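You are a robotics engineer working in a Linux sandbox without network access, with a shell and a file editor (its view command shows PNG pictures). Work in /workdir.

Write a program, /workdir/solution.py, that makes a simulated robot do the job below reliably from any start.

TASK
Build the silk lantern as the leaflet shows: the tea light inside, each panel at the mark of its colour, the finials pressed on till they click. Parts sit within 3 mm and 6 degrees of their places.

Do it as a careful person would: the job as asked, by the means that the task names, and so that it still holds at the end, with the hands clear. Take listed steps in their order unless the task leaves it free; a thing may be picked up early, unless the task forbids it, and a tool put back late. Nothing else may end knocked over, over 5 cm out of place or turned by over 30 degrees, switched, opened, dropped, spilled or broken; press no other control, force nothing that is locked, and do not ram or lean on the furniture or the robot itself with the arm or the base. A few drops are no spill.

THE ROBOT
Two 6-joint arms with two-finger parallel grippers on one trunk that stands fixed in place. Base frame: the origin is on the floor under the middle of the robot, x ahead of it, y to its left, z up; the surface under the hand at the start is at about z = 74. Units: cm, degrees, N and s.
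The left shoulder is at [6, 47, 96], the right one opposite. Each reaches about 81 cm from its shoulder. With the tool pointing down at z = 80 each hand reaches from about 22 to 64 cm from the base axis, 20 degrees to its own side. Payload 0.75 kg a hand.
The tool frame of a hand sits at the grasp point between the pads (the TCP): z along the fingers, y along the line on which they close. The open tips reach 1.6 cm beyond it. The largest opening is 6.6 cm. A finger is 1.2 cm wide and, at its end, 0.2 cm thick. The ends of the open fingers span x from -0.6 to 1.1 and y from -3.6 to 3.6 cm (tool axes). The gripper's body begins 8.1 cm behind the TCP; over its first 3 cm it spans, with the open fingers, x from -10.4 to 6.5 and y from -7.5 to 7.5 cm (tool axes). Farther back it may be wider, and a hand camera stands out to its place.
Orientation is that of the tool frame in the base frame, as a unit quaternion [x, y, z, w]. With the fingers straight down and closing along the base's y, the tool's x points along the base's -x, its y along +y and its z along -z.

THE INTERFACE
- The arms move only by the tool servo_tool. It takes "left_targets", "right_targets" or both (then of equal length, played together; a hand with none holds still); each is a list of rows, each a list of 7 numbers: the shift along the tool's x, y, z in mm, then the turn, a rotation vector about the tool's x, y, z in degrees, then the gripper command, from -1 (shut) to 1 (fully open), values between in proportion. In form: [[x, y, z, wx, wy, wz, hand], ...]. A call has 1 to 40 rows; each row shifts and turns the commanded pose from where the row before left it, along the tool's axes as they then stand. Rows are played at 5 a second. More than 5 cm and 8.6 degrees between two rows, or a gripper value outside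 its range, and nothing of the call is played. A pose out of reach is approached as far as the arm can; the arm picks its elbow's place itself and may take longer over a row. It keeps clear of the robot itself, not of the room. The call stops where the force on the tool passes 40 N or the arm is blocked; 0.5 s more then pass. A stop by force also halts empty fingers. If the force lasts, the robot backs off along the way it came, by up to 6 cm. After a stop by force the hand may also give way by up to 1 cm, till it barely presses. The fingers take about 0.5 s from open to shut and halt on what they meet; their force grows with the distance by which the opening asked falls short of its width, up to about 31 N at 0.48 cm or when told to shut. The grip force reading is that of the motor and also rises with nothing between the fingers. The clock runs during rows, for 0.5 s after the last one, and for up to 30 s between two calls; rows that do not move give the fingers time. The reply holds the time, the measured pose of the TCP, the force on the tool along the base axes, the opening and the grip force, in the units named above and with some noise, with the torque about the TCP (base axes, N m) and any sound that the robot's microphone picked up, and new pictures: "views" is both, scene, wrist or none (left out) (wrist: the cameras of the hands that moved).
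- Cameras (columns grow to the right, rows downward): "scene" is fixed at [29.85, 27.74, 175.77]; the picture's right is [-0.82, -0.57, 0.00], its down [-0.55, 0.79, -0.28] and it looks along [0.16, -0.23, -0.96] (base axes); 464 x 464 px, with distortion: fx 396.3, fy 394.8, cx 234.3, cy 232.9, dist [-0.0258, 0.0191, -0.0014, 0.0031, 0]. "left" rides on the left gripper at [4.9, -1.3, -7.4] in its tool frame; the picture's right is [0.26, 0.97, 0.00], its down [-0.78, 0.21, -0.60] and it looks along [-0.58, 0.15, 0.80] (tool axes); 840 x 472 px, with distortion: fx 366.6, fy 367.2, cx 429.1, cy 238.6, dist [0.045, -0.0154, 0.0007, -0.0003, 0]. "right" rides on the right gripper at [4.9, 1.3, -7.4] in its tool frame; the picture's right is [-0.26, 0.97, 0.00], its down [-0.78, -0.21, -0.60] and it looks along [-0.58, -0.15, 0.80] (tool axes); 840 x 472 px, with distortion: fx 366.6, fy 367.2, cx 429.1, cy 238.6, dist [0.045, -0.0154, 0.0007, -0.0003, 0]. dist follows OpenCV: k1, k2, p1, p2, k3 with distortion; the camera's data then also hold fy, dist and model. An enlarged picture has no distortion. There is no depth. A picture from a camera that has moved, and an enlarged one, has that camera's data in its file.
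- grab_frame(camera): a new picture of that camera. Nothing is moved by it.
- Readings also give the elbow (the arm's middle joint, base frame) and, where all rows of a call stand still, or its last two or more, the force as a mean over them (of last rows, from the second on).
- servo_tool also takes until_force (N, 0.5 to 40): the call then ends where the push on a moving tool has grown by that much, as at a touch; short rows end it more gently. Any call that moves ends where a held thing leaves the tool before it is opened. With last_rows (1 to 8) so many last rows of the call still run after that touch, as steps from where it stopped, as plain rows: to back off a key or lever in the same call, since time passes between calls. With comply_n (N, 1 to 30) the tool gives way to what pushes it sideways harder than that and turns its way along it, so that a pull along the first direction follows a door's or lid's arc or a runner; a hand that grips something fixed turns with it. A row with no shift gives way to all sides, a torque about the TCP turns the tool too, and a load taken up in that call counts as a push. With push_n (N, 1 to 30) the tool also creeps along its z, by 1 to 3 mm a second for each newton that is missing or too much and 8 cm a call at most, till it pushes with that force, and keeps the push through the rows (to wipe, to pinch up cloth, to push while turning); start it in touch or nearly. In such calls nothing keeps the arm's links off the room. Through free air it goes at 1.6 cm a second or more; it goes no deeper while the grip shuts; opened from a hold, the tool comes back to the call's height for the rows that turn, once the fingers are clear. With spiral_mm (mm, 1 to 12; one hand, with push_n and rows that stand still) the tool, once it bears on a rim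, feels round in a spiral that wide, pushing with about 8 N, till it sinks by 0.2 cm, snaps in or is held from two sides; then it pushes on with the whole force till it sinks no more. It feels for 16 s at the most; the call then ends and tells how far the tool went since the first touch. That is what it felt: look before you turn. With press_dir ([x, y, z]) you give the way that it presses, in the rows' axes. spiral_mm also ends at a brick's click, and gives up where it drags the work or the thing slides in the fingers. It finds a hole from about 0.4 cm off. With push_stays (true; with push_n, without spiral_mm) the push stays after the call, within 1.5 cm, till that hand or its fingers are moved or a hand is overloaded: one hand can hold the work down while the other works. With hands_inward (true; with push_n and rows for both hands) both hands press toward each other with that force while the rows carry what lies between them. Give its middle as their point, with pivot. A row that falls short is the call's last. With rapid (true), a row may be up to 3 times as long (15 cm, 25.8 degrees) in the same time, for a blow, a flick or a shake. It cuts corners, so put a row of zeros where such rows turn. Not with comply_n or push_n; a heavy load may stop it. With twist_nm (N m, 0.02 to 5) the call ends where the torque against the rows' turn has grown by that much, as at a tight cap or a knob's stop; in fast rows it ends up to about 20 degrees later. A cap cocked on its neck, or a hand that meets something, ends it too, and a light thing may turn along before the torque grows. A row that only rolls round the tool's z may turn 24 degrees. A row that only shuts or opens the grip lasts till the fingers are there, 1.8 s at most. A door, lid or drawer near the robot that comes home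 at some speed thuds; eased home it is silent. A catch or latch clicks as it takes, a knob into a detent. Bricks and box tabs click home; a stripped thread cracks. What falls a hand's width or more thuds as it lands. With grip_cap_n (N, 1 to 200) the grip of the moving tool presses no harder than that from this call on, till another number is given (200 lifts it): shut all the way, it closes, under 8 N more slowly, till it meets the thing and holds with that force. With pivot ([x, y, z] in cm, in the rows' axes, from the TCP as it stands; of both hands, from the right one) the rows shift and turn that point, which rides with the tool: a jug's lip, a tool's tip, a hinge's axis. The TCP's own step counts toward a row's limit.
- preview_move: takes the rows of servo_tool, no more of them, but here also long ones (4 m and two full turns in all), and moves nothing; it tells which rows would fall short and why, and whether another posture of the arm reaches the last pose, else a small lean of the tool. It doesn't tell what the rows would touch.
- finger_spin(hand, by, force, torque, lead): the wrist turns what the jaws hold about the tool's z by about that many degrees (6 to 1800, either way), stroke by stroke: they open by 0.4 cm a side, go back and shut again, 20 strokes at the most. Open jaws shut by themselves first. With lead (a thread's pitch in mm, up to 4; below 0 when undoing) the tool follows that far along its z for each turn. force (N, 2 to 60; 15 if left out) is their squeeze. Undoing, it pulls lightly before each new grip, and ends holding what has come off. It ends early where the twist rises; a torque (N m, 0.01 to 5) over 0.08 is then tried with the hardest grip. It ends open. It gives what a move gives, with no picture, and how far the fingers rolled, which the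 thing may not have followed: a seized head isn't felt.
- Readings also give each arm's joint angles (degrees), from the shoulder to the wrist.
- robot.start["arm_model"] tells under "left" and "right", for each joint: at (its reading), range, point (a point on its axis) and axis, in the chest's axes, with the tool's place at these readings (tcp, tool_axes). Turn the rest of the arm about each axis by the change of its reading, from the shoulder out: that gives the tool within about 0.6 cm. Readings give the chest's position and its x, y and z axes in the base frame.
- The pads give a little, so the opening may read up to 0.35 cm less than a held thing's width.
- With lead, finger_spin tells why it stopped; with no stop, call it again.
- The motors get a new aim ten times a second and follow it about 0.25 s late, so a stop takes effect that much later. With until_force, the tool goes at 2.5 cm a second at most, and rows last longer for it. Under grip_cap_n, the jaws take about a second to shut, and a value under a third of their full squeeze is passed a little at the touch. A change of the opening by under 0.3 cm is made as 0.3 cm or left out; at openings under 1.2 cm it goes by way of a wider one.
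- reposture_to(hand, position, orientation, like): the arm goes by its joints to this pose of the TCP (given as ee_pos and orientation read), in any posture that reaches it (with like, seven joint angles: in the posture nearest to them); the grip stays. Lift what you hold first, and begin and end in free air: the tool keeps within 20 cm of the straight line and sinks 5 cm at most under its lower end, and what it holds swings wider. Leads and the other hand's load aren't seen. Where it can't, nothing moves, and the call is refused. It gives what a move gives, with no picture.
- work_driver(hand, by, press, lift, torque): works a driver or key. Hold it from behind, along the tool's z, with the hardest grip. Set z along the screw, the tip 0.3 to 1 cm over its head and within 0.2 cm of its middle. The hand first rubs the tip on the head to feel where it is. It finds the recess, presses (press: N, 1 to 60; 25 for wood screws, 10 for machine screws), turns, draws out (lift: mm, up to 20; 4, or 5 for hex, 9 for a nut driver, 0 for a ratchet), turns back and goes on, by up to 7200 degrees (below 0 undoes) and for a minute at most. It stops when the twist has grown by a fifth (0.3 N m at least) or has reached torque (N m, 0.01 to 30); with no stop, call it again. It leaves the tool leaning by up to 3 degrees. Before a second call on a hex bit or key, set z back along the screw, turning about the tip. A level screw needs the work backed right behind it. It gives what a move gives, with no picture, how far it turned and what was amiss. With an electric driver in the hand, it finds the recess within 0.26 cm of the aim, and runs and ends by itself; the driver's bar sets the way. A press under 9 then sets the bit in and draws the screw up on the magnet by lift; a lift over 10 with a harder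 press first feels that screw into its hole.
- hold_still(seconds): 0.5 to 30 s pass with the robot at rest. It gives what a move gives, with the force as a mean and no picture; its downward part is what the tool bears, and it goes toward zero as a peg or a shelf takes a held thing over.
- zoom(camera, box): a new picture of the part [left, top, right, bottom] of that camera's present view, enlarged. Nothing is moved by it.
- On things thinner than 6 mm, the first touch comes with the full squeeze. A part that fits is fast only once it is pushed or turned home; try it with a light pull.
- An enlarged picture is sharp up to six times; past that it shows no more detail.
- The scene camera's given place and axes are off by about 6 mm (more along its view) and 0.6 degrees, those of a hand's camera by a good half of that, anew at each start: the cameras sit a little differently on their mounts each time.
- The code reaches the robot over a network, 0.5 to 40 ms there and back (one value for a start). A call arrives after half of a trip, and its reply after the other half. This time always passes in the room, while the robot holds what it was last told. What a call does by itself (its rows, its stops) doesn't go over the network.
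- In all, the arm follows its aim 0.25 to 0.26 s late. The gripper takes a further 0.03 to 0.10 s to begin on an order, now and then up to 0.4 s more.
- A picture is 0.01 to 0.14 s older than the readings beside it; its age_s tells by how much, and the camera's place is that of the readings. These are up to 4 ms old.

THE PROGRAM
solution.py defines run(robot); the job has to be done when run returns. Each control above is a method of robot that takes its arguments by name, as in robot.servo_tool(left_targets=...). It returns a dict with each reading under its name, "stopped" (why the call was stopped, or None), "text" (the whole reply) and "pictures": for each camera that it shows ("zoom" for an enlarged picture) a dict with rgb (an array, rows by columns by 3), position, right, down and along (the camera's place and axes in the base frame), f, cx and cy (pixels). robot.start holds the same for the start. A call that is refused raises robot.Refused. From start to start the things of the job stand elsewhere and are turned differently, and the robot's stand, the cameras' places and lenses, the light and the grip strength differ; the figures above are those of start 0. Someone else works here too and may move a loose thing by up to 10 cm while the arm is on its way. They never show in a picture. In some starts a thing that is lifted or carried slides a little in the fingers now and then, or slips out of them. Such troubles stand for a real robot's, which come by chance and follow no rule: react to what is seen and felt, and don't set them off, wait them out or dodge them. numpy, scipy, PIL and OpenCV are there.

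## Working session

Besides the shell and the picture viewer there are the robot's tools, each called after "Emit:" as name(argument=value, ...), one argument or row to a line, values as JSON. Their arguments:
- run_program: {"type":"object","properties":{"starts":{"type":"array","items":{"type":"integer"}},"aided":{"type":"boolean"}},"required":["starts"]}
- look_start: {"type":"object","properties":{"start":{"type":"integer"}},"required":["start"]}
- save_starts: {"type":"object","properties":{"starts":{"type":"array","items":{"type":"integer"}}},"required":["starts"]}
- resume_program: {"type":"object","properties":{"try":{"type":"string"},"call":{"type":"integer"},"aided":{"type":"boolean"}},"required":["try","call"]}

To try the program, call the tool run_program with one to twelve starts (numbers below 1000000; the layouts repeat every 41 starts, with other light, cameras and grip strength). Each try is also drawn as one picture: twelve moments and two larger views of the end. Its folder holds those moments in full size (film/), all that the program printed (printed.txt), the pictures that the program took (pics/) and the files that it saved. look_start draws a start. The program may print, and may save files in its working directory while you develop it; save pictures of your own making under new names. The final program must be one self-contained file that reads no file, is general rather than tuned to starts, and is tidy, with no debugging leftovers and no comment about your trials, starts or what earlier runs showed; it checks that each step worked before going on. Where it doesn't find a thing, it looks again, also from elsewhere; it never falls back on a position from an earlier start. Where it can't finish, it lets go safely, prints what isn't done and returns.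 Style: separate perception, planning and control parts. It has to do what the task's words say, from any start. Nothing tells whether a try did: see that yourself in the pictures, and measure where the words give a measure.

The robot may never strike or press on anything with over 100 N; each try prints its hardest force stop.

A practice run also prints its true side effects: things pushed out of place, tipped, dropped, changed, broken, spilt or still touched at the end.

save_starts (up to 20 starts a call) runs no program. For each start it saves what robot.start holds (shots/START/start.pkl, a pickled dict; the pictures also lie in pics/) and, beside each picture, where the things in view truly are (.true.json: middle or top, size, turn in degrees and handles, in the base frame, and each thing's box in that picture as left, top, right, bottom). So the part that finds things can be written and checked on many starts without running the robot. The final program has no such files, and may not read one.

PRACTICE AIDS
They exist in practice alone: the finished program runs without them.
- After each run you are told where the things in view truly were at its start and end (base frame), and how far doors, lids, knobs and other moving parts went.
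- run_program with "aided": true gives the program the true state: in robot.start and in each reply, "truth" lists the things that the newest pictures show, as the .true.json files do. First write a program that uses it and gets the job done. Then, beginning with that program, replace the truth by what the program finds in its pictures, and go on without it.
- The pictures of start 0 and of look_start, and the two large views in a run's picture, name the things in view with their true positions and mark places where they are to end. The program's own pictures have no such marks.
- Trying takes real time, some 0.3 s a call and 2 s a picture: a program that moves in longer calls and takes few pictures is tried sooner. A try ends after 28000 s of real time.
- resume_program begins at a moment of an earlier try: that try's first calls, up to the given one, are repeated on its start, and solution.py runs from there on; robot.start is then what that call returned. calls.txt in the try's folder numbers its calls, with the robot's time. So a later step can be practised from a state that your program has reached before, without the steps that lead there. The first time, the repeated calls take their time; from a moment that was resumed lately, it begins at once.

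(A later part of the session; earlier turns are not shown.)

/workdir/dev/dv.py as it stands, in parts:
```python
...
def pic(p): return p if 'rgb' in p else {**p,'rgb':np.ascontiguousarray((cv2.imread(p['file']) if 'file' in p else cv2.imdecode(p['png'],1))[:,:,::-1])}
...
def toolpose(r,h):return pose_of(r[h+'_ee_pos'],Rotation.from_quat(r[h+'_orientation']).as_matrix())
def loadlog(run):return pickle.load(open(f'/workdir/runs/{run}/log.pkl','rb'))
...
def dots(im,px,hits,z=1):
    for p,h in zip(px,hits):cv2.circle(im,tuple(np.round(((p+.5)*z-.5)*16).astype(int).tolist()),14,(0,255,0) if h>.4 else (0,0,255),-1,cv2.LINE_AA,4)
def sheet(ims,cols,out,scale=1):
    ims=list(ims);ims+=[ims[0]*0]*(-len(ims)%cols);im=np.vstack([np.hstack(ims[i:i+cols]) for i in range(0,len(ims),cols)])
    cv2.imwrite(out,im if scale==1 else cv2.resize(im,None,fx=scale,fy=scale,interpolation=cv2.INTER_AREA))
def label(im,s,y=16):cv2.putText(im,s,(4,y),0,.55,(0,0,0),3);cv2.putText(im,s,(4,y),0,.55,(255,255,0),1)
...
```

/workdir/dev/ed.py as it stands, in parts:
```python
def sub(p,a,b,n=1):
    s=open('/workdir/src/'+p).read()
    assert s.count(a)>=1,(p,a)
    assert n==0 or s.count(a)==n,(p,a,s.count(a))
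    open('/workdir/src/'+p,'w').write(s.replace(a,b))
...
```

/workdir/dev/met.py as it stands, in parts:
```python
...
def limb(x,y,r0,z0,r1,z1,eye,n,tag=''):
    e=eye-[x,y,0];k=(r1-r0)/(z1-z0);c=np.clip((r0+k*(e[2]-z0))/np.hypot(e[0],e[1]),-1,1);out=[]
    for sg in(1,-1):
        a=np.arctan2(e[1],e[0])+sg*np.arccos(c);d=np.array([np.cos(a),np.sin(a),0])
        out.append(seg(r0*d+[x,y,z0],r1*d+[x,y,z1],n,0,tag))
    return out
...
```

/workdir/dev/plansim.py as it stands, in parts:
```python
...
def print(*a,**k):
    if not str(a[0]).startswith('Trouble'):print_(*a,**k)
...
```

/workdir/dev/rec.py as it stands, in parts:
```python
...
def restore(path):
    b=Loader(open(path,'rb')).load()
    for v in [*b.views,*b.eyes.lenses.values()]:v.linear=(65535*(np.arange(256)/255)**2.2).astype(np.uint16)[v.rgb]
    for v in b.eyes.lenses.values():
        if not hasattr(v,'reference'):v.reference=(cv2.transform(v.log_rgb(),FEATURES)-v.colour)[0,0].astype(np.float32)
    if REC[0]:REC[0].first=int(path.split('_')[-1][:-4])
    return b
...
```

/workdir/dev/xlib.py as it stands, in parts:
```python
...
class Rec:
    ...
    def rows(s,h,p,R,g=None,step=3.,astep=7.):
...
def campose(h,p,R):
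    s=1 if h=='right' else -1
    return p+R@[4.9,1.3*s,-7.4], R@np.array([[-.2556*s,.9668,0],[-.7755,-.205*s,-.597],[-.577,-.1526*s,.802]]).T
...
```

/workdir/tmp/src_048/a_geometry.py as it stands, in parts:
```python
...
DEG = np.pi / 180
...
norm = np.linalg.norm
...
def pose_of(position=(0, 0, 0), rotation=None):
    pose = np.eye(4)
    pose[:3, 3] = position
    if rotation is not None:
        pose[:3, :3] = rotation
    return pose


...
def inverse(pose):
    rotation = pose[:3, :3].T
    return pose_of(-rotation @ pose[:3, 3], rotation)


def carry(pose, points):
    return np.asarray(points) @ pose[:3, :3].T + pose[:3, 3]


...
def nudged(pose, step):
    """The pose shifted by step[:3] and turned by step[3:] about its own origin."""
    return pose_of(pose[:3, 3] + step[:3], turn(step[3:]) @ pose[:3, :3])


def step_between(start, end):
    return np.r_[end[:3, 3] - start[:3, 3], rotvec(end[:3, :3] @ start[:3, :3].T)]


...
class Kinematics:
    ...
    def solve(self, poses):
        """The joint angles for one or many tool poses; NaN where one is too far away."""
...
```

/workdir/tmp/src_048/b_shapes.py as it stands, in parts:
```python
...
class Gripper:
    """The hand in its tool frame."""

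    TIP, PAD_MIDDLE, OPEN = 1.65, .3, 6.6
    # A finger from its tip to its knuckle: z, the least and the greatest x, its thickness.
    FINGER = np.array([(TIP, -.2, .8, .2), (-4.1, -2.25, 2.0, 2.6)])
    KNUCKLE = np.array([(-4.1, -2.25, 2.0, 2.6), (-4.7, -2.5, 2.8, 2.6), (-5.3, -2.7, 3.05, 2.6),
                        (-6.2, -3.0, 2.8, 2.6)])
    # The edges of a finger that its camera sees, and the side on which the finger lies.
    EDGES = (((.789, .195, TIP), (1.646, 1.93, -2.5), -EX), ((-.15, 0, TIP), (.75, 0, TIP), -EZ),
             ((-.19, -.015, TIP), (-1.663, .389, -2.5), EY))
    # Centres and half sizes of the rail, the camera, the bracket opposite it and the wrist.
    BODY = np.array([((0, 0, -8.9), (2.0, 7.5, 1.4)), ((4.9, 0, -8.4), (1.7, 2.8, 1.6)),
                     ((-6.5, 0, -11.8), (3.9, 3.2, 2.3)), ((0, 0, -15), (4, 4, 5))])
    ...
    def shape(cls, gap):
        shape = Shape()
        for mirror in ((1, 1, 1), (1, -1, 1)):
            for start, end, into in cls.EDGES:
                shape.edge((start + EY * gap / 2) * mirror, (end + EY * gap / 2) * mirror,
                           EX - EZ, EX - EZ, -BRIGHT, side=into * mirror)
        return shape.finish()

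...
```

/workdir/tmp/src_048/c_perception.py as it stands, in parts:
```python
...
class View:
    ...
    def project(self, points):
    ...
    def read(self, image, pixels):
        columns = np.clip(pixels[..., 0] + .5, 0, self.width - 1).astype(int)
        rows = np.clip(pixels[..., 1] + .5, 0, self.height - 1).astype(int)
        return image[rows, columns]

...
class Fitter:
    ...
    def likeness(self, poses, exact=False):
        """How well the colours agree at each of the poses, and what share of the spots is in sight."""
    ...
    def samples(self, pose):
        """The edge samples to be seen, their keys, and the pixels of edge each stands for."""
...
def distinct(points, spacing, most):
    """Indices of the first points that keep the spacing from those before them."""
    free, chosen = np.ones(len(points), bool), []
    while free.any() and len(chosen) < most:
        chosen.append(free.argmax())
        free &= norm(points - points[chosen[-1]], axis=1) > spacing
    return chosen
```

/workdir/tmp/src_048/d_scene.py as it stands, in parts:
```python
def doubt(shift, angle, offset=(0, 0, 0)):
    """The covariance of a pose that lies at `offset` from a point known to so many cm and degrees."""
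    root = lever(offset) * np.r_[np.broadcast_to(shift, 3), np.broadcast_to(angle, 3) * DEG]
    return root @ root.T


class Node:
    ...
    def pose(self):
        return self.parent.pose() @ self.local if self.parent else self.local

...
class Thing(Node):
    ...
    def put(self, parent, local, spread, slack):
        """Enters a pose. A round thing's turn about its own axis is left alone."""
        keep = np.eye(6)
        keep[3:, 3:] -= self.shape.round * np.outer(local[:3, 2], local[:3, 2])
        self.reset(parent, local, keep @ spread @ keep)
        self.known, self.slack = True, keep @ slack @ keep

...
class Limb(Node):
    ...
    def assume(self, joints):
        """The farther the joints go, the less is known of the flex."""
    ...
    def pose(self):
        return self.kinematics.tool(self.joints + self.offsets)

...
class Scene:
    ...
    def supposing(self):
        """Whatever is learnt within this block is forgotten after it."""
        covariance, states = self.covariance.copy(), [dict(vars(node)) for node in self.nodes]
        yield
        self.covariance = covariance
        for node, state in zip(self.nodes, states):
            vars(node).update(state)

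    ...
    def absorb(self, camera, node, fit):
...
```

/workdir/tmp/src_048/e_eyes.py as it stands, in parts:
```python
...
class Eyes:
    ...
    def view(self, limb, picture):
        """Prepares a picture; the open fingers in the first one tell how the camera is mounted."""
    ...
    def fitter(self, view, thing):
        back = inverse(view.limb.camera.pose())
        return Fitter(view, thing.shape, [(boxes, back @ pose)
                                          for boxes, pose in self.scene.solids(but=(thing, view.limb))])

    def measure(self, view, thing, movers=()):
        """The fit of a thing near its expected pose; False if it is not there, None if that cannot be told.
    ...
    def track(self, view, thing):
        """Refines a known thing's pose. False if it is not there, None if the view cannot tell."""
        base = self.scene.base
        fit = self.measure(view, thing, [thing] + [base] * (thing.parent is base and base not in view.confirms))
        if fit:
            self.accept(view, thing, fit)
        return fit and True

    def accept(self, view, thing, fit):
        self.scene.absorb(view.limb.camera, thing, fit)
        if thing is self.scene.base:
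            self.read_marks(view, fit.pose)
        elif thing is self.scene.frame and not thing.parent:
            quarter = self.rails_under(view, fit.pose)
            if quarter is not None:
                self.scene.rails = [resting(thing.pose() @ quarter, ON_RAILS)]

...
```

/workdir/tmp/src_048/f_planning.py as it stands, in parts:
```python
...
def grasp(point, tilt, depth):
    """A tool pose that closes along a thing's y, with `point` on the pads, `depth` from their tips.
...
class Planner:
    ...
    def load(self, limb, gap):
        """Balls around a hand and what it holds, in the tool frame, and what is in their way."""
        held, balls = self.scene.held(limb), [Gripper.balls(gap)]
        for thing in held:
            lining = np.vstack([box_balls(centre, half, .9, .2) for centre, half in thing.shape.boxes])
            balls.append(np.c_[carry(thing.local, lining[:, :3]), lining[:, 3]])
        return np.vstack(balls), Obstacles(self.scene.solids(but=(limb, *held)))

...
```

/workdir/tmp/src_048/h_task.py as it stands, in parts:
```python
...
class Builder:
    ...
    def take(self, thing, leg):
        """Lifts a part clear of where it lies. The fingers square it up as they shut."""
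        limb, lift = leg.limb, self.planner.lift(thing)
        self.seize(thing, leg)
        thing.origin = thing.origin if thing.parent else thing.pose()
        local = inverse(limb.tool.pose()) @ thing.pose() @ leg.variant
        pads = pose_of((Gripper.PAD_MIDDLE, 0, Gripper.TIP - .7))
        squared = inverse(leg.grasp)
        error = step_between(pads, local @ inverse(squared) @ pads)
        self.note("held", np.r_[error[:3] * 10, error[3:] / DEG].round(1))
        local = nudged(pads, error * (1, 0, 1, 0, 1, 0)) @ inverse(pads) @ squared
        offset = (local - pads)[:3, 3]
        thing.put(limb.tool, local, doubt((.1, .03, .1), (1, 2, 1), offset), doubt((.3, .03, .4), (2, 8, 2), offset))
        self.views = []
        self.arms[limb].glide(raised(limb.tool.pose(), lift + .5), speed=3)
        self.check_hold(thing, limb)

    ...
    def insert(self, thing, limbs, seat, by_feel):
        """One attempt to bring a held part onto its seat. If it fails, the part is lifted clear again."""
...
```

```bash
cd /workdir; cat > tmp/hs.py <<'E'
exec(open('dev/dv.py').read())
import glob,re
out=[]
for run in sorted(glob.glob('runs/0[345]*')):
    if not os.path.exists(run+'/log.pkl') or not os.path.exists(run+'/notes.txt') or int(run[5:8])<32:continue
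    try:L=pickle.load(open(run+'/log.pkl','rb'))
    except Exception:continue
    name='';seg=[];segs=[]
    for line in open(run+'/notes.txt'):
        w=line.split()
        if len(w)<3:continue
        if w[2]=='PLAN':name=w[3]+' '+(w[4] if w[4][0].isalpha() else '')
        if w[2]=='home':
            i=int(w[0]);v=np.array(re.findall(r'-?[\d.]+',line.split('home')[1]),float)
            if seg and seg[-1][0]!=i-1:segs.append(seg);seg=[]
            seg.append((i,v,name))
    segs.append(seg)
    for seg in segs:
        if len(seg)<2 or seg[-1][0]>=len(L):continue
        kw=L[seg[1][0]][1];h='left' if 'left_targets' in kw else 'right'
        if h+'_targets' not in kw:continue
        cmd=0;best=0;lag=[];F=[]
        for i,v,n in seg[1:]:
            r=L[i][2];rows=np.array(L[i][1].get(h+'_targets',[[0]*7]));T=toolpose(r,h)
            cmd-=(T[:3,:3]@rows[:,:3].sum(0))[2]
            lag.append(cmd-(seg[0][1][2]-v[2]));F.append(r[h+'_wrist_force'][2])
        out.append((run[5:],seg[0][0],seg[0][2],max(lag),max(F),len(seg),seg[-1][1][2]))
lag=np.array([o[3] for o in out]);print(len(out),np.percentile(lag,[50,90,95,99,99.5]))
print(np.histogram(lag,np.arange(-4,30,2)))
for o in out:
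    if o[3]>8.5:print(o[0],o[1],o[2],'lag %.1f F %.1f n %d h %.1f'%o[3:])
E
python tmp/hs.py | cut -c1-150 | tail -120
```

```text
2181 [ 0.928  4.519  6.067 11.008 15.853]
(array([107, 503, 835, 442, 162,  62,  24,  12,   2,   4,   3,   1,   1,   2,   2,   1]), array([-4, -2,  0,  2,  4,  6,  8, 10, 12, 14, 16, 18, 20, 2
032_start6172 1069 finial  lag 12.3 F 1.7 n 9 h 5.1
032_start6173 767 finial  lag 10.8 F 0.7 n 11 h 0.4
032_start6181 808 finial  lag 14.9 F 0.7 n 13 h 1.4
032_start6181 968 finial  lag 9.6 F 1.0 n 10 h 2.0
035_start6150 579 blue panel lag 11.0 F 22.1 n 5 h 12.9
035_start6150 585 blue panel lag 19.2 F 14.3 n 8 h 14.0
035_start6150 594 blue panel lag 17.1 F 11.2 n 7 h 14.0
035_start6150 602 blue panel lag 13.2 F 20.1 n 8 h 0.6
035_start6150 611 blue panel lag 21.4 F 11.9 n 9 h 13.8
035_start6150 621 blue panel lag 24.2 F 14.7 n 10 h 13.6
035_start6150 632 blue panel lag 28.5 F 16.8 n 12 h 13.8
035_start6150 645 blue panel lag 27.1 F 20.2 n 13 h 14.1
035_start6177 1040 finial  lag 8.7 F 0.7 n 14 h 1.3
035_start6190 434 yellow panel lag 8.7 F 5.4 n 4 h 18.4
035_start6190 439 yellow panel lag 11.2 F 8.4 n 5 h 18.5
035_start6190 445 yellow panel lag 14.1 F 10.3 n 6 h 18.5
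035_start6190 452 yellow panel lag 16.7 F 12.5 n 7 h 18.4
035_start6190 460 yellow panel lag 16.9 F 12.5 n 7 h 18.6
035_start6190 468 yellow panel lag 22.5 F 15.6 n 9 h 18.7
035_start6190 478 yellow panel lag 22.7 F 17.7 n 9 h 18.6
035_start6190 488 yellow panel lag 24.3 F 26.5 n 26 h 4.1
036_start6197 929 finial  lag 10.6 F 1.6 n 9 h 3.9
036_start6220 1007 finial  lag 9.7 F 1.5 n 13 h 0.4
038_start7013 725 finial  lag 9.2 F 1.5 n 12 h 1.8
038_start7015 488 black panel lag 14.6 F 9.3 n 15 h 3.5
038_start7019 892 finial  lag 11.5 F 0.9 n 11 h 3.8
038_start7023 509 red panel lag 8.8 F 2.1 n 9 h 2.0
038_start7023 810 finial  lag 15.8 F 0.6 n 12 h 4.6
038_start7023 893 finial  lag 10.1 F 0.9 n 11 h 2.9
038_start7025 863 finial  lag 12.0 F 1.7 n 9 h -0.3
043_start7043 550 black panel lag 8.6 F 16.4 n 19 h 3.8
043_start7043 612 black panel lag 9.9 F 15.9 n 29 h 2.9
043_start7050 123 post  lag 11.9 F 0.4 n 11 h 2.1
043_start7050 994 finial  lag 10.9 F 0.9 n 11 h 4.4
047_start7089 319 post  lag 8.6 F 1.6 n 12 h 1.5
047_start7089 959 finial  lag 9.2 F 1.1 n 10 h 5.4
047_start7130 598 black panel lag 11.8 F 5.3 n 6 h 14.3
047_start7130 605 black panel lag 9.8 F 4.2 n 7 h 5.1
048_start8044 1111 finial  lag 10.2 F 1.3 n 11 h 2.6
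048_start8073 632 blue panel lag 10.7 F 1.9 n 9 h 4.5
048_start8073 1085 finial  lag 9.7 F 1.9 n 23 h 0.5
```

```bash
cd /workdir; cp -r src tmp/src_049; cat dev/ed.py; python - <<'E'
import sys;sys.path.insert(0,'dev')
from ed import *
sub('src/e_eyes.py','''    def accept(self, view, thing, fit):
''','''    def regain(self, thing, views):
        """Looks for a held part that may have turned far in the fingers. False if it is not seen well anywhere."""
        scene, tool, pads, free = self.scene, thing.parent, Gripper.PADS, thing.shape.round
        grip, sizes = inverse(pose_of(pads)) @ thing.local, np.array([.7, .2 * free, .5, .5 * free, .5, .5 * free])
        cloud = self.rng.normal(size=(3000, 6)) * sizes
        for jitter in (.3, .15, 0):
            holds = np.array([nudged(pose_of(pads), step) for step in cloud]) @ grip
            scores, shown = np.transpose([self.fitter(view, thing).likeness(
                inverse(view.limb.camera.pose()) @ tool.pose() @ holds) for view in views], (1, 0, 2))
            order = np.argsort(-np.sum((scores - .3) * shown, axis=0) + .02 * norm(cloud / (sizes + 1e-9), axis=1))
            order = order[distinct(cloud[order] * (1, 1, 1, 4, 4, 4), .7, 40 if jitter else 12)]
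            cloud = np.repeat(cloud[order], 30, axis=0)
            cloud += self.rng.normal(size=cloud.shape) * sizes * jitter
        spread, trials = doubt((.25, .03 + .2 * free, .25), (2 + 6 * free, 6, 2 + 6 * free), thing.local[:3, 3] - pads), []
        for hold in (thing.local, *holds[order]):
            with scene.supposing():
                thing.put(tool, hold, spread, thing.slack)
                fits = [fit for view in views if (fit := self.measure(view, thing))
                        and not scene.absorb(view.limb.camera, thing, fit)]
                trials.append((sum(fit.seen * (fit.matched - .55) for fit in fits), thing.local, fits))
        score, hold, fits = max(trials, key=lambda trial: trial[0])
        self.trials = thing, trials  # dev
        if score > 60:
            thing.put(tool, hold, spread / 9, thing.slack)
        return score > 60

    def accept(self, view, thing, fit):
''')
sub('src/b_shapes.py','''    TIP, PAD_MIDDLE, OPEN = 1.65, .3, 6.6
''','''    TIP, PAD_MIDDLE, OPEN = 1.65, .3, 6.6
    PADS = np.array([PAD_MIDDLE, 0, TIP - .7])
''')
sub('src/h_task.py','pads = pose_of((Gripper.PAD_MIDDLE, 0, Gripper.TIP - .7))','pads = pose_of(Gripper.PADS)')
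E
ls runs/050_start7224/state_* runs/050_start7223/state_* | tr '\n' ' '
```

```text
def sub(p,a,b,n=1):
    s=open('/workdir/src/'+p).read()
    assert s.count(a)>=1,(p,a)
    assert n==0 or s.count(a)==n,(p,a,s.count(a))
    open('/workdir/src/'+p,'w').write(s.replace(a,b))
def cut(p,a,b,new=''):
    s=open('/workdir/src/'+p).read();i=s.index(a);j=s.index(b,i) if b else len(s)
    open('/workdir/src/'+p,'w').write(s[:i]+new+s[j:])
runs/050_start7223/state_131.pkl runs/050_start7223/state_133.pkl runs/050_start7223/state_135.pkl runs/050_start7223/state_138.pkl runs/050_start7223/state_141.pkl runs/050_start7223/state_143.pkl runs/050_start7223/state_151.pkl runs/050_start7223/state_155.pkl runs/050_start7223/state_34.pkl runs/050_start7223/state_60.pkl runs/050_start7223/state_74.pkl runs/050_start7223/state_77.pkl runs/050_start7223/state_79.pkl runs/050_start7223/state_81.pkl runs/050_start7223/state_83.pkl runs/050_start7223/state_85.pkl runs/050_start7223/state_87.pkl runs/050_start7224/state_1007.pkl runs/050_start7224/state_1033.pkl runs/050_start7224/state_124.pkl runs/050_start7224/state_167.pkl runs/050_start7224/state_222.pkl runs/050_start7224/state_279.pkl runs/050_start7224/state_33.pkl runs/050_start7224/state_331.pkl runs/050_start7224/state_408.pkl runs/050_start7224/state_466.pkl runs/050_start7224/state_537.pkl runs/050_start7224/state_663.pkl runs/050_start7224/state_706.pkl runs/050_start7224/state_715.pkl runs/050_start7224/state_724.pkl runs/050_start7224/state_733.pkl runs/050_start7224/state_742.pkl runs/050_start7224/state_75.pkl runs/050_start7224/state_792.pkl runs/050_start7224/state_842.pkl runs/050_start7224/state_917.pkl runs/050_start7224/state_931.pkl Traceback (most recent call last):
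  File "<stdin>", line 3, in <module>
  File "/workdir/dev/ed.py", line 2, in sub
    s=open('/workdir/src/'+p).read()
      ~~~~^^^^^^^^^^^^^^^^^^^
FileNotFoundError: [Errno 2] No such file or directory: '/workdir/src/src/e_eyes.py'
```

```bash
cd /workdir; python - <<'E'
import sys;sys.path.insert(0,'dev')
from ed import *
sub('e_eyes.py','''    def accept(self, view, thing, fit):
''','''    def holds(self, thing, views):
        """Poses in the tool frame to which a held part may have turned, going by its colours."""
        pads, free = pose_of(Gripper.PADS), thing.shape.round
        sizes = np.array([.7, .2 * free, .5, .5 * free, .5, .5 * free])
        cloud, fitters = self.rng.normal(size=(3000, 6)), [self.fitter(view, thing) for view in views]
        for jitter, most in ((.3, 40), (.15, 40), (0, 12)):
            holds = np.array([nudged(pads, step * sizes) for step in cloud]) @ inverse(pads) @ thing.local
            scores = -.02 * norm(cloud, axis=1)
            for fitter in fitters:
                score, shown = fitter.likeness(inverse(fitter.view.limb.camera.pose()) @ thing.parent.pose() @ holds)
                scores += (score - .3) * shown
            order = np.argsort(-scores)
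            order = order[distinct(cloud[order] * sizes * (1, 1, 1, 4, 4, 4), .7, most)]
            cloud = np.repeat(cloud[order], 30, axis=0)
            cloud += self.rng.normal(size=cloud.shape) * jitter
        return holds[order]

    def regain(self, thing, views):
        """Finds a part anew that has moved far in the fingers. False if it is not seen well anywhere."""
        scene, free, trials = self.scene, thing.shape.round, []
        spread = doubt((.25, .03 + .2 * free, .25), (2 + 6 * free, 6, 2 + 6 * free), thing.local[:3, 3] - Gripper.PADS)
        for hold in (thing.local, *self.holds(thing, views)):
            with scene.supposing():
                thing.put(thing.parent, hold, spread, thing.slack)
                score, fits = 0, []
                for view in views:
                    if fit := self.measure(view, thing):
                        scene.absorb(view.limb.camera, thing, fit)
                        score += fit.seen * (fit.matched - .55)
                    fits.append(fit)  # dev
                trials.append((score, thing.local, fits))
        score, hold, _ = max(trials, key=lambda trial: trial[0])
        self.trials = thing, trials  # dev
        if score > 60:
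            thing.put(thing.parent, hold, spread / 9, thing.slack)
        return score > 60

    def accept(self, view, thing, fit):
''')
sub('b_shapes.py','''    TIP, PAD_MIDDLE, OPEN = 1.65, .3, 6.6
''','''    TIP, PAD_MIDDLE, OPEN = 1.65, .3, 6.6
    PADS = np.array([PAD_MIDDLE, 0, TIP - .7])
''')
sub('h_task.py','pads = pose_of((Gripper.PAD_MIDDLE, 0, Gripper.TIP - .7))','pads = pose_of(Gripper.PADS)')
E
cat > tmp/rg1.py <<'E'
exec(open('dev/dv.py').read())
import glob
def draw(b,v,thing):
    im=v.rgb[:,:,::-1].copy();f=b.eyes.fitter(v,thing);pose=inverse(v.limb.camera.pose())@thing.pose()
    i=f.samples(pose)[0];dots(im,v.project(carry(pose,thing.shape.point[i])),np.ones(len(i)));return im
def show(b,thing,start):
    for sc,h,fits in sorted(b.eyes.trials[1],key=lambda t:-t[0])[:4]:
        P=pose_of(Gripper.PADS);e=step_between(P,h@inverse(start)@P);print('   %.0f'%sc,np.r_[e[:3]*10,e[3:]/DEG].round(0),[(round(f.matched,2),round(f.seen)) if f else f for f in fits])
if __name__=='__main__':
    ims=[];L=loadlog('050_start7223')
    for n in (74,77,79,81,83,85):
        b=restore('runs/050_start7223/state_74.pkl');limb=b.scene.limbs['left'];t=b.scene.light
        b.scene.read(L[n][2]);v=b.eyes.view(limb,pic(L[n][2]['pictures']['left']));s=t.local.copy()
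        t0=time.time();print(n,b.eyes.regain(t,[v]),time.time()-t0);show(b,t,s);ims.append(draw(b,v,t)[:300,250:650])
    sheet(ims,3,'tmp/sheet.png')
E
python tmp/rg1.py
```

```text
74 True 1.92039155960083
   107 [ -2.  -3.  -2. -52.  -1.   1.] [(np.float64(0.76), 510)]
   103 [ -2.  -3.  -3. -48.  25.  54.] [(np.float64(0.75), 511)]
   102 [ -2.  -4.  -2. -52. -12. -20.] [(np.float64(0.75), 514)]
   101 [ -2.  -3.  -2. -52.  -6. -10.] [(np.float64(0.75), 514)]
77 True 1.931201457977295
   92 [ -2.  -4.  -3. -47. -23. -44.] [(np.float64(0.73), 515)]
   92 [ -2.  -3.  -2. -50.   8.  22.] [(np.float64(0.73), 513)]
   83 [ -2.  -4.  -3. -48. -21. -40.] [(np.float64(0.71), 514)]
   0 [-0.  0.  0.  0.  0.  0.] [False]
79 True 1.7735531330108643
   129 [ -2.  -4.  -3. -52.  -1.  -0.] [(np.float64(0.8), 520)]
   128 [ -2.  -4.  -3. -52.  -5.  -8.] [(np.float64(0.8), 516)]
   127 [ -2.  -4.  -3. -52.  -8. -14.] [(np.float64(0.8), 515)]
   125 [ -2.  -3.  -3. -52.   2.   7.] [(np.float64(0.79), 515)]
81 True 1.8898930549621582
   129 [ -3.  -3.  -2. -48.  21.  49.] [(np.float64(0.8), 515)]
   123 [ -2.  -3.  -3. -50. -11. -17.] [(np.float64(0.79), 521)]
   67 [ -2.  -4.  -3. -52. -13. -25.] [(np.float64(0.68), 515)]
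   65 [ -2.  -4.  -2. -52. -12. -21.] [(np.float64(0.68), 517)]
83 True 1.7346787452697754
   105 [ -3.  -3.  -2. -48.  23.  53.] [(np.float64(0.76), 510)]
   105 [ -2.  -3.  -1. -51.   1.   8.] [(np.float64(0.75), 515)]
   104 [ -2.  -3.  -2. -49. -14. -23.] [(np.float64(0.75), 515)]
   100 [ -2.  -3.  -1. -51.  -1.   5.] [(np.float64(0.75), 510)]
85 True 1.835015058517456
   97 [ -2.  -4.  -3. -52. -14. -25.] [(np.float64(0.74), 520)]
   97 [ -2.  -4.  -2. -53.  -4.  -4.] [(np.float64(0.73), 522)]
   96 [ -2.  -4.  -2. -52.  -4.  -6.] [(np.float64(0.74), 513)]
   96 [ -2.  -4.  -3. -52.  -9. -16.] [(np.float64(0.74), 514)]
```

View /workdir/tmp/sheet.png

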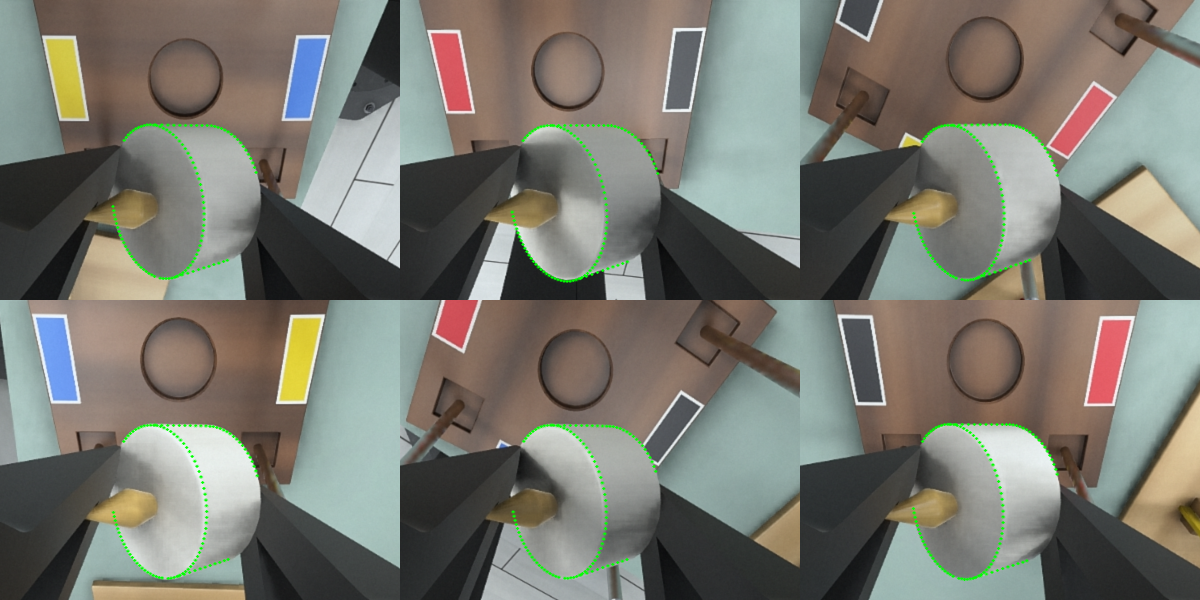

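```bash
cd /workdir; cat > tmp/rg2.py <<'E'
exec(open('tmp/rg1.py').read().split("if __name__")[0])
L=loadlog('050_start7224');mount={h:inverse(toolpose(L[0][2],h))@campose(L[0][2]['pictures'][h]) for h in('left','right')}
def load(b,n,h):
    p=json.load(open(f'runs/049_start7224/pics/{n:03d}_{h}.json'));p['file']=f'runs/049_start7224/pics/{n:03d}_{h}.png';p=pic(p)
    limb=b.scene.limbs[h];limb.assume(limb.kinematics.solve(campose(p)@inverse(mount[h])));return limb,p
ims=[]
for n in (395,398,401,499,506,509,512,534,538,546,550,553,573,581,584,587):
    b=restore('runs/050_start7224/state_331.pkl');sc=b.scene;t=sc.panels['yellow']
    for th in sc.things:
        if th is not t:th.known=False
    local=inverse(grasp(np.array([-2,0,8.3]),0,.8));off=local[:3,3]-Gripper.PADS
    t.put(sc.limbs['left'].tool,local,doubt((.1,.03,.1),(1,2,1),off),doubt((.3,.03,.4),(2,8,2),off))
    (l1,p1),(l2,p2)=load(b,n,'right'),load(b,n+1,'left');sc.limbs['left'].gap=.2;sc.limbs['right'].gap=6.6
    vs=[b.eyes.view(l1,p1),b.eyes.view(l2,p2)];s=t.local.copy()
    with sc.supposing():print(n,'track',[b.eyes.track(v,t) for v in vs],end=' ')
    t0=time.time();print(b.eyes.regain(t,vs),round(time.time()-t0,1));show(b,t,s);im=draw(b,vs[0],t);label(im,str(n));ims.append(im)
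sheet(ims,4,'tmp/sheet.png',.55)
E
python tmp/rg2.py | sed 's/np.float64//g'
```

```text
395 track [True, True] True 2.6
   112 [-1.  0.  0. -1.  7. -0.] [((0.69), 530), ((0.62), 526)]
   102 [-1.  0.  2.  0. 10.  0.] [((0.69), 519), ((0.6), 584)]
   70 [ 2. -0.  0. -1.  6. -1.] [((0.69), 496), ((0.55), 541)]
   68 [-1.  0.  1. -0. 10. -0.] [((0.63), 526), ((0.6), 576)]
398 track [True, True] True 2.8
   104 [ 0.  0. -1. -1.  7. -1.] [((0.7), 569), ((0.59), 526)]
   90 [-1.  0. -1. -1.  7. -1.] [((0.66), 569), ((0.6), 529)]
   76 [-0.  0.  0. -0.  8. -1.] [((0.65), 571), ((0.59), 557)]
   69 [-0.  0.  2. -0. 10. -1.] [((0.63), 574), ((0.59), 578)]
401 track [True, True] True 3.0
   154 [-0.  0. -1. -1.  6. -1.] [((0.75), 629), ((0.61), 517)]
   133 [ 0. -0. -2. -1.  7. -1.] [((0.72), 630), ((0.6), 529)]
   102 [-0.  0. -0. -1.  7. -1.] [((0.68), 633), ((0.59), 540)]
   43 [ 9. -0.  7. -0.  7.  0.] [((0.62), 623), False]
499 track [False, False] True 3.3
   263 [ 1. -0. 12.  0. 50.  0.] [((0.8), 674), ((0.68), 688)]
   254 [-1.  0. 13.  0. 50. -0.] [((0.8), 670), ((0.68), 681)]
   249 [ 1.  0. 15.  0. 50. -0.] [((0.81), 672), ((0.66), 685)]
   235 [ 0.  0. 16.  0. 50. -0.] [((0.81), 673), ((0.63), 688)]
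506 track [False, True] True 3.1
   200 [ 2. -0. 11. -1. 50.  0.] [((0.68), 694), ((0.71), 686)]
   194 [ 2.  0. 14. -1. 50. -0.] [((0.7), 692), ((0.68), 685)]
   178 [ 2.  0. 16. -1. 50. -0.] [((0.71), 691), ((0.65), 685)]
   120 [ 29.   0.   8.  -7. -45.  -1.] [False, ((0.89), 353)]
509 track [False, True] True 2.9
   112 [ 5. -3. 15. -5. 51.  1.] [((0.72), 667), False]
   107 [ 3. -3. 15. -5. 51.  1.] [((0.71), 671), False]
   106 [ 5. -2. 18. -5. 51.  1.] [((0.71), 669), False]
   100 [ 6. -2. 19. -5. 51.  1.] [((0.7), 665), False]
512 track [False, False] True 3.0
   98 [ 3. -6. 15. -8. 52.  3.] [((0.7), 646), False]
   0 [0. 0. 0. 0. 0. 0.] [False, False]
   0 [17.  0.  7.  0. 27.  0.] [False, False]
   0 [11.  0. 11.  0. 48.  0.] [False, False]
534 track [False, True] True 2.5
   216 [ 3. -0. 14. -1. 49.  0.] [((0.74), 629), ((0.69), 682)]
   174 [ 3.  0. 16. -1. 49. -0.] [((0.74), 628), ((0.63), 689)]
   134 [ 4.  1. 18. -1. 49. -1.] [((0.75), 624), ((0.56), 685)]
   125 [ 5.  1. 19. -1. 49. -1.] [((0.75), 623), ((0.55), 684)]
538 track [False, False] True 2.7
   195 [ 2.  0. 17.  1. 48. -0.] [((0.75), 658), ((0.65), 686)]
   193 [ 3. -0. 15.  1. 49.  0.] [((0.75), 659), ((0.64), 682)]
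   171 [ 4.  0. 18.  1. 48. -0.] [((0.74), 655), ((0.62), 688)]
   148 [ 4.  0. 18.  1. 48. -0.] [((0.71), 654), ((0.62), 687)]
546 track [False, False] True 3.1
   171 [ 3.  0. 15. -0. 47. -1.] [((0.64), 1086), ((0.65), 682)]
   130 [ 2. -0. 15. -0. 47. -0.] [((0.62), 1090), ((0.62), 687)]
   88 [ 4. -0. 16. -0. 47. -0.] [((0.61), 1083), ((0.59), 680)]
   80 [-1.  0. 13.  1. 48.  0.] [((0.57), 1058), ((0.63), 691)]
550 track [False, True] True 2.9
   234 [ 3. -0. 13. -0. 48. -1.] [((0.74), 1033), ((0.61), 683)]
   134 [ 3. -0. 13. -1. 48. -0.] [((0.7), 1037), ((0.52), 679)]
   126 [ 2. -0. 15. -1. 47.  0.] [((0.68), 1051), ((0.54), 691)]
   110 [-1.  0. 12.  1. 49.  0.] [((0.57), 998), ((0.68), 689)]
553 track [False, True] True 3.3
   199 [ 2. -0. 15.  2. 48.  0.] [((0.66), 1004), ((0.69), 684)]
   51 [ 1. -0. 16.  1. 46.  0.] [((0.57), 999), ((0.6), 680)]
   22 [ 8. -0. 22.  2. 46.  0.] [False, ((0.58), 689)]
   17 [ 2. -0. 16.  1. 46.  0.] [((0.55), 992), ((0.57), 678)]
573 track [False, False] False 3.2
   38 [ 8.  5. 16.  6. 47. -3.] [((0.59), 945), False]
   0 [0. 0. 0. 0. 0. 0.] [False, False]
   0 [25.  0. -4.  0. 47.  0.] [False, False]
   0 [15.  0.  8.  0. 27.  0.] [False, False]
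581 track [False, False] False 3.2
   4 [ 19.  -8.   2.  -5. -68.  -6.] [False, ((0.56), 451)]
   0 [0. 0. 0. 0. 0. 0.] [False, False]
   0 [10.  0. 17.  0. 21.  0.] [False, False]
   0 [11.  0. 18.  0.  3.  0.] [False, False]
584 track [False, False] True 3.4
   74 [ 5.  4. 16.  5. 46. -3.] [((0.61), 1285), False]
   0 [0. 0. 0. 0. 0. 0.] [False, False]
   0 [ 19.   0.  12.   0. -75.   0.] [False, False]
   0 [ 13.   0.  -2.   0. 100.   0.] [False, False]
587 track [False, False] False 3.3
   5 [-0.  4. 13.  4. 48. -3.] [((0.55), 1319), False]
   0 [0. 0. 0. 0. 0. 0.] [False, False]
   0 [28.  0.  1.  0. 71.  0.] [False, False]
   0 [14.  0. 14.  0. 27.  0.] [False, False]
```

View /workdir/tmp/sheet.png

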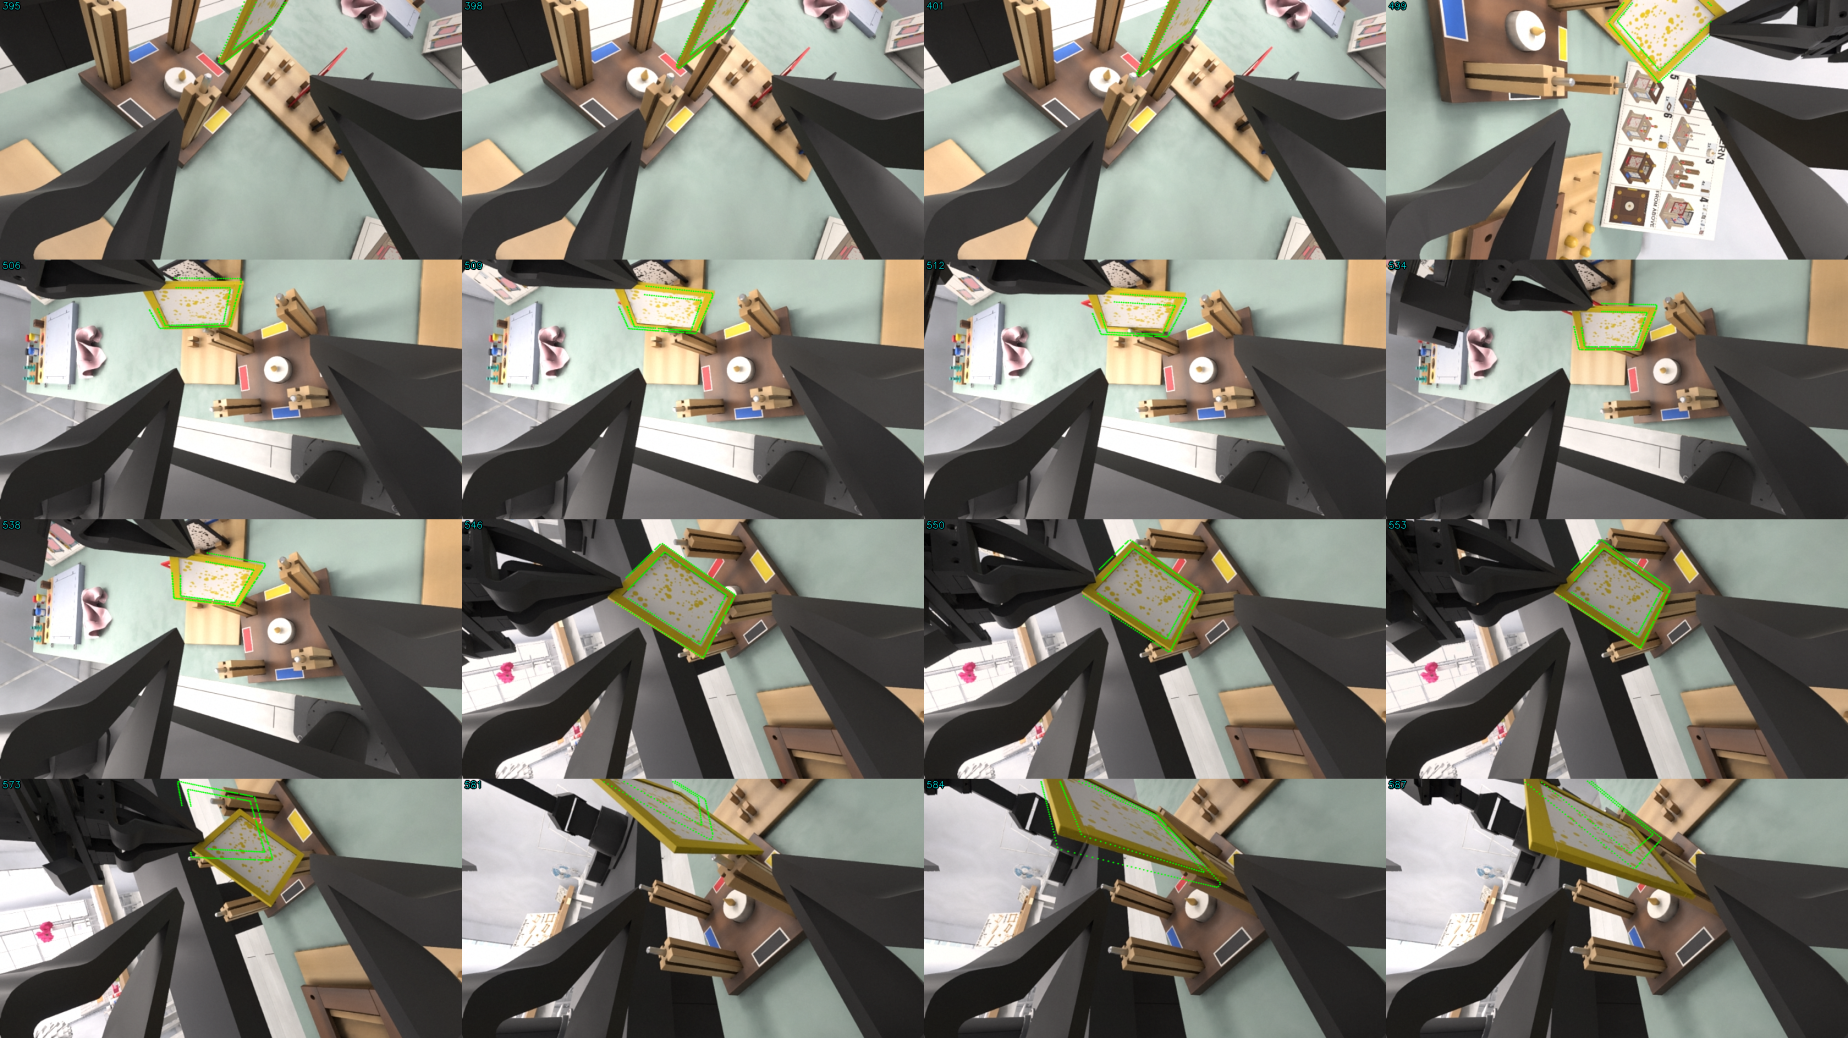

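```bash
cd /workdir; python - <<'E'
s=open('tmp/hs.py').read()
s=s[:s.index("        cmd=0;best=0")]+'''        lowest=seg[0][1][2];waste=0;W=0;F0=None;dF=0
        for i,v,n in seg[1:]:
            r=L[i][2];rows=np.array(L[i][1].get(h+'_targets',[[0]*7]));T=toolpose(r,h)
            waste-=(T[:3,:3]@rows[:,:3].sum(0))[2]
            if v[2]<lowest-.5:lowest=v[2];waste=0;F0=r[h+'_wrist_force'][2]
            if F0 is None:F0=r[h+'_wrist_force'][2]
            if waste>W:W=waste;dF=r[h+'_wrist_force'][2]-F0;H=v[2]
        if W>0:out.append((run[5:],seg[0][0],seg[0][2],W,dF,len(seg),H))
lag=np.array([o[3] for o in out]);print(len(out),np.percentile(lag,[50,90,95,99,99.5]))
print(np.histogram(lag,np.arange(0,20,1))[0])
for o in out:
    if o[3]>5.5:print(o[0],o[1],o[2],'waste %.1f dF %.1f n %d h %.1f'%o[3:])
'''
open('tmp/hs2.py','w').write(s)
E
python tmp/hs2.py | cut -c1-150 | tail -80
```

```text
1146 [ 2.488  4.171  5.025 12.354 18.067]
[246 195 528  54  44  45   8   7   1   1   4   0   2   0   3   0   1   1   0]
032_start6171 183 post  waste 6.8 dF 1.5 n 22 h 3.2
032_start6173 767 finial  waste 10.0 dF 0.7 n 11 h 9.5
032_start6190 117 post  waste 5.8 dF -0.7 n 9 h 4.6
035_start6150 579 blue panel waste 10.1 dF 5.8 n 5 h 12.9
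035_start6150 585 blue panel waste 17.4 dF 10.5 n 8 h 14.0
035_start6150 594 blue panel waste 14.9 dF 8.2 n 7 h 14.0
035_start6150 602 blue panel waste 10.1 dF 5.5 n 8 h 12.7
035_start6150 611 blue panel waste 19.9 dF 8.7 n 9 h 13.8
035_start6150 621 blue panel waste 22.3 dF 11.9 n 10 h 13.6
035_start6150 632 blue panel waste 24.9 dF 15.4 n 12 h 13.8
035_start6150 645 blue panel waste 27.4 dF 17.4 n 13 h 14.1
035_start6150 659 blue panel waste 6.7 dF 3.3 n 4 h 11.7
035_start6183 435 blue panel waste 6.9 dF 1.2 n 10 h 4.7
035_start6186 215 post  waste 6.9 dF 0.7 n 10 h 6.3
035_start6186 613 red panel waste 5.6 dF 0.9 n 15 h 5.0
035_start6190 434 yellow panel waste 7.4 dF 0.5 n 4 h 18.4
035_start6190 439 yellow panel waste 9.9 dF 2.9 n 5 h 18.5
035_start6190 445 yellow panel waste 12.4 dF 3.4 n 6 h 18.5
035_start6190 452 yellow panel waste 14.9 dF 3.8 n 7 h 18.4
035_start6190 460 yellow panel waste 14.9 dF 4.0 n 7 h 18.6
035_start6190 468 yellow panel waste 20.0 dF 7.2 n 9 h 18.7
035_start6190 478 yellow panel waste 20.0 dF 9.3 n 9 h 18.6
035_start6190 488 yellow panel waste 16.7 dF 10.1 n 26 h 4.1
035_start6190 585 yellow panel waste 5.9 dF 7.6 n 28 h 4.2
035_start6190 631 yellow panel waste 7.8 dF 9.9 n 19 h 3.9
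035_start6190 651 yellow panel waste 7.1 dF 5.7 n 17 h 3.5
036_start6197 625 blue panel waste 5.8 dF 0.9 n 17 h 2.4
036_start6220 256 post  waste 5.9 dF -0.9 n 15 h 4.1
038_start7015 488 black panel waste 7.6 dF 4.9 n 15 h 3.5
038_start7019 1002 finial  waste 6.2 dF 2.1 n 12 h 5.3
038_start7023 509 red panel waste 7.5 dF 3.6 n 9 h 7.9
038_start7023 810 finial  waste 7.5 dF 1.6 n 12 h 11.4
043_start7043 550 black panel waste 6.3 dF 2.8 n 19 h 3.8
043_start7043 612 black panel waste 8.6 dF 12.8 n 29 h 2.9
047_start7089 319 post  waste 5.8 dF 0.4 n 12 h 3.9
047_start7130 598 black panel waste 12.3 dF 2.6 n 6 h 14.3
047_start7130 930 yellow panel waste 6.1 dF 0.2 n 17 h 5.0
048_start8060 279 post  waste 6.6 dF 1.0 n 15 h 3.4
048_start8073 632 blue panel waste 10.0 dF 1.3 n 9 h 9.9
048_start8073 1085 finial  waste 7.5 dF 1.7 n 23 h 2.4
```

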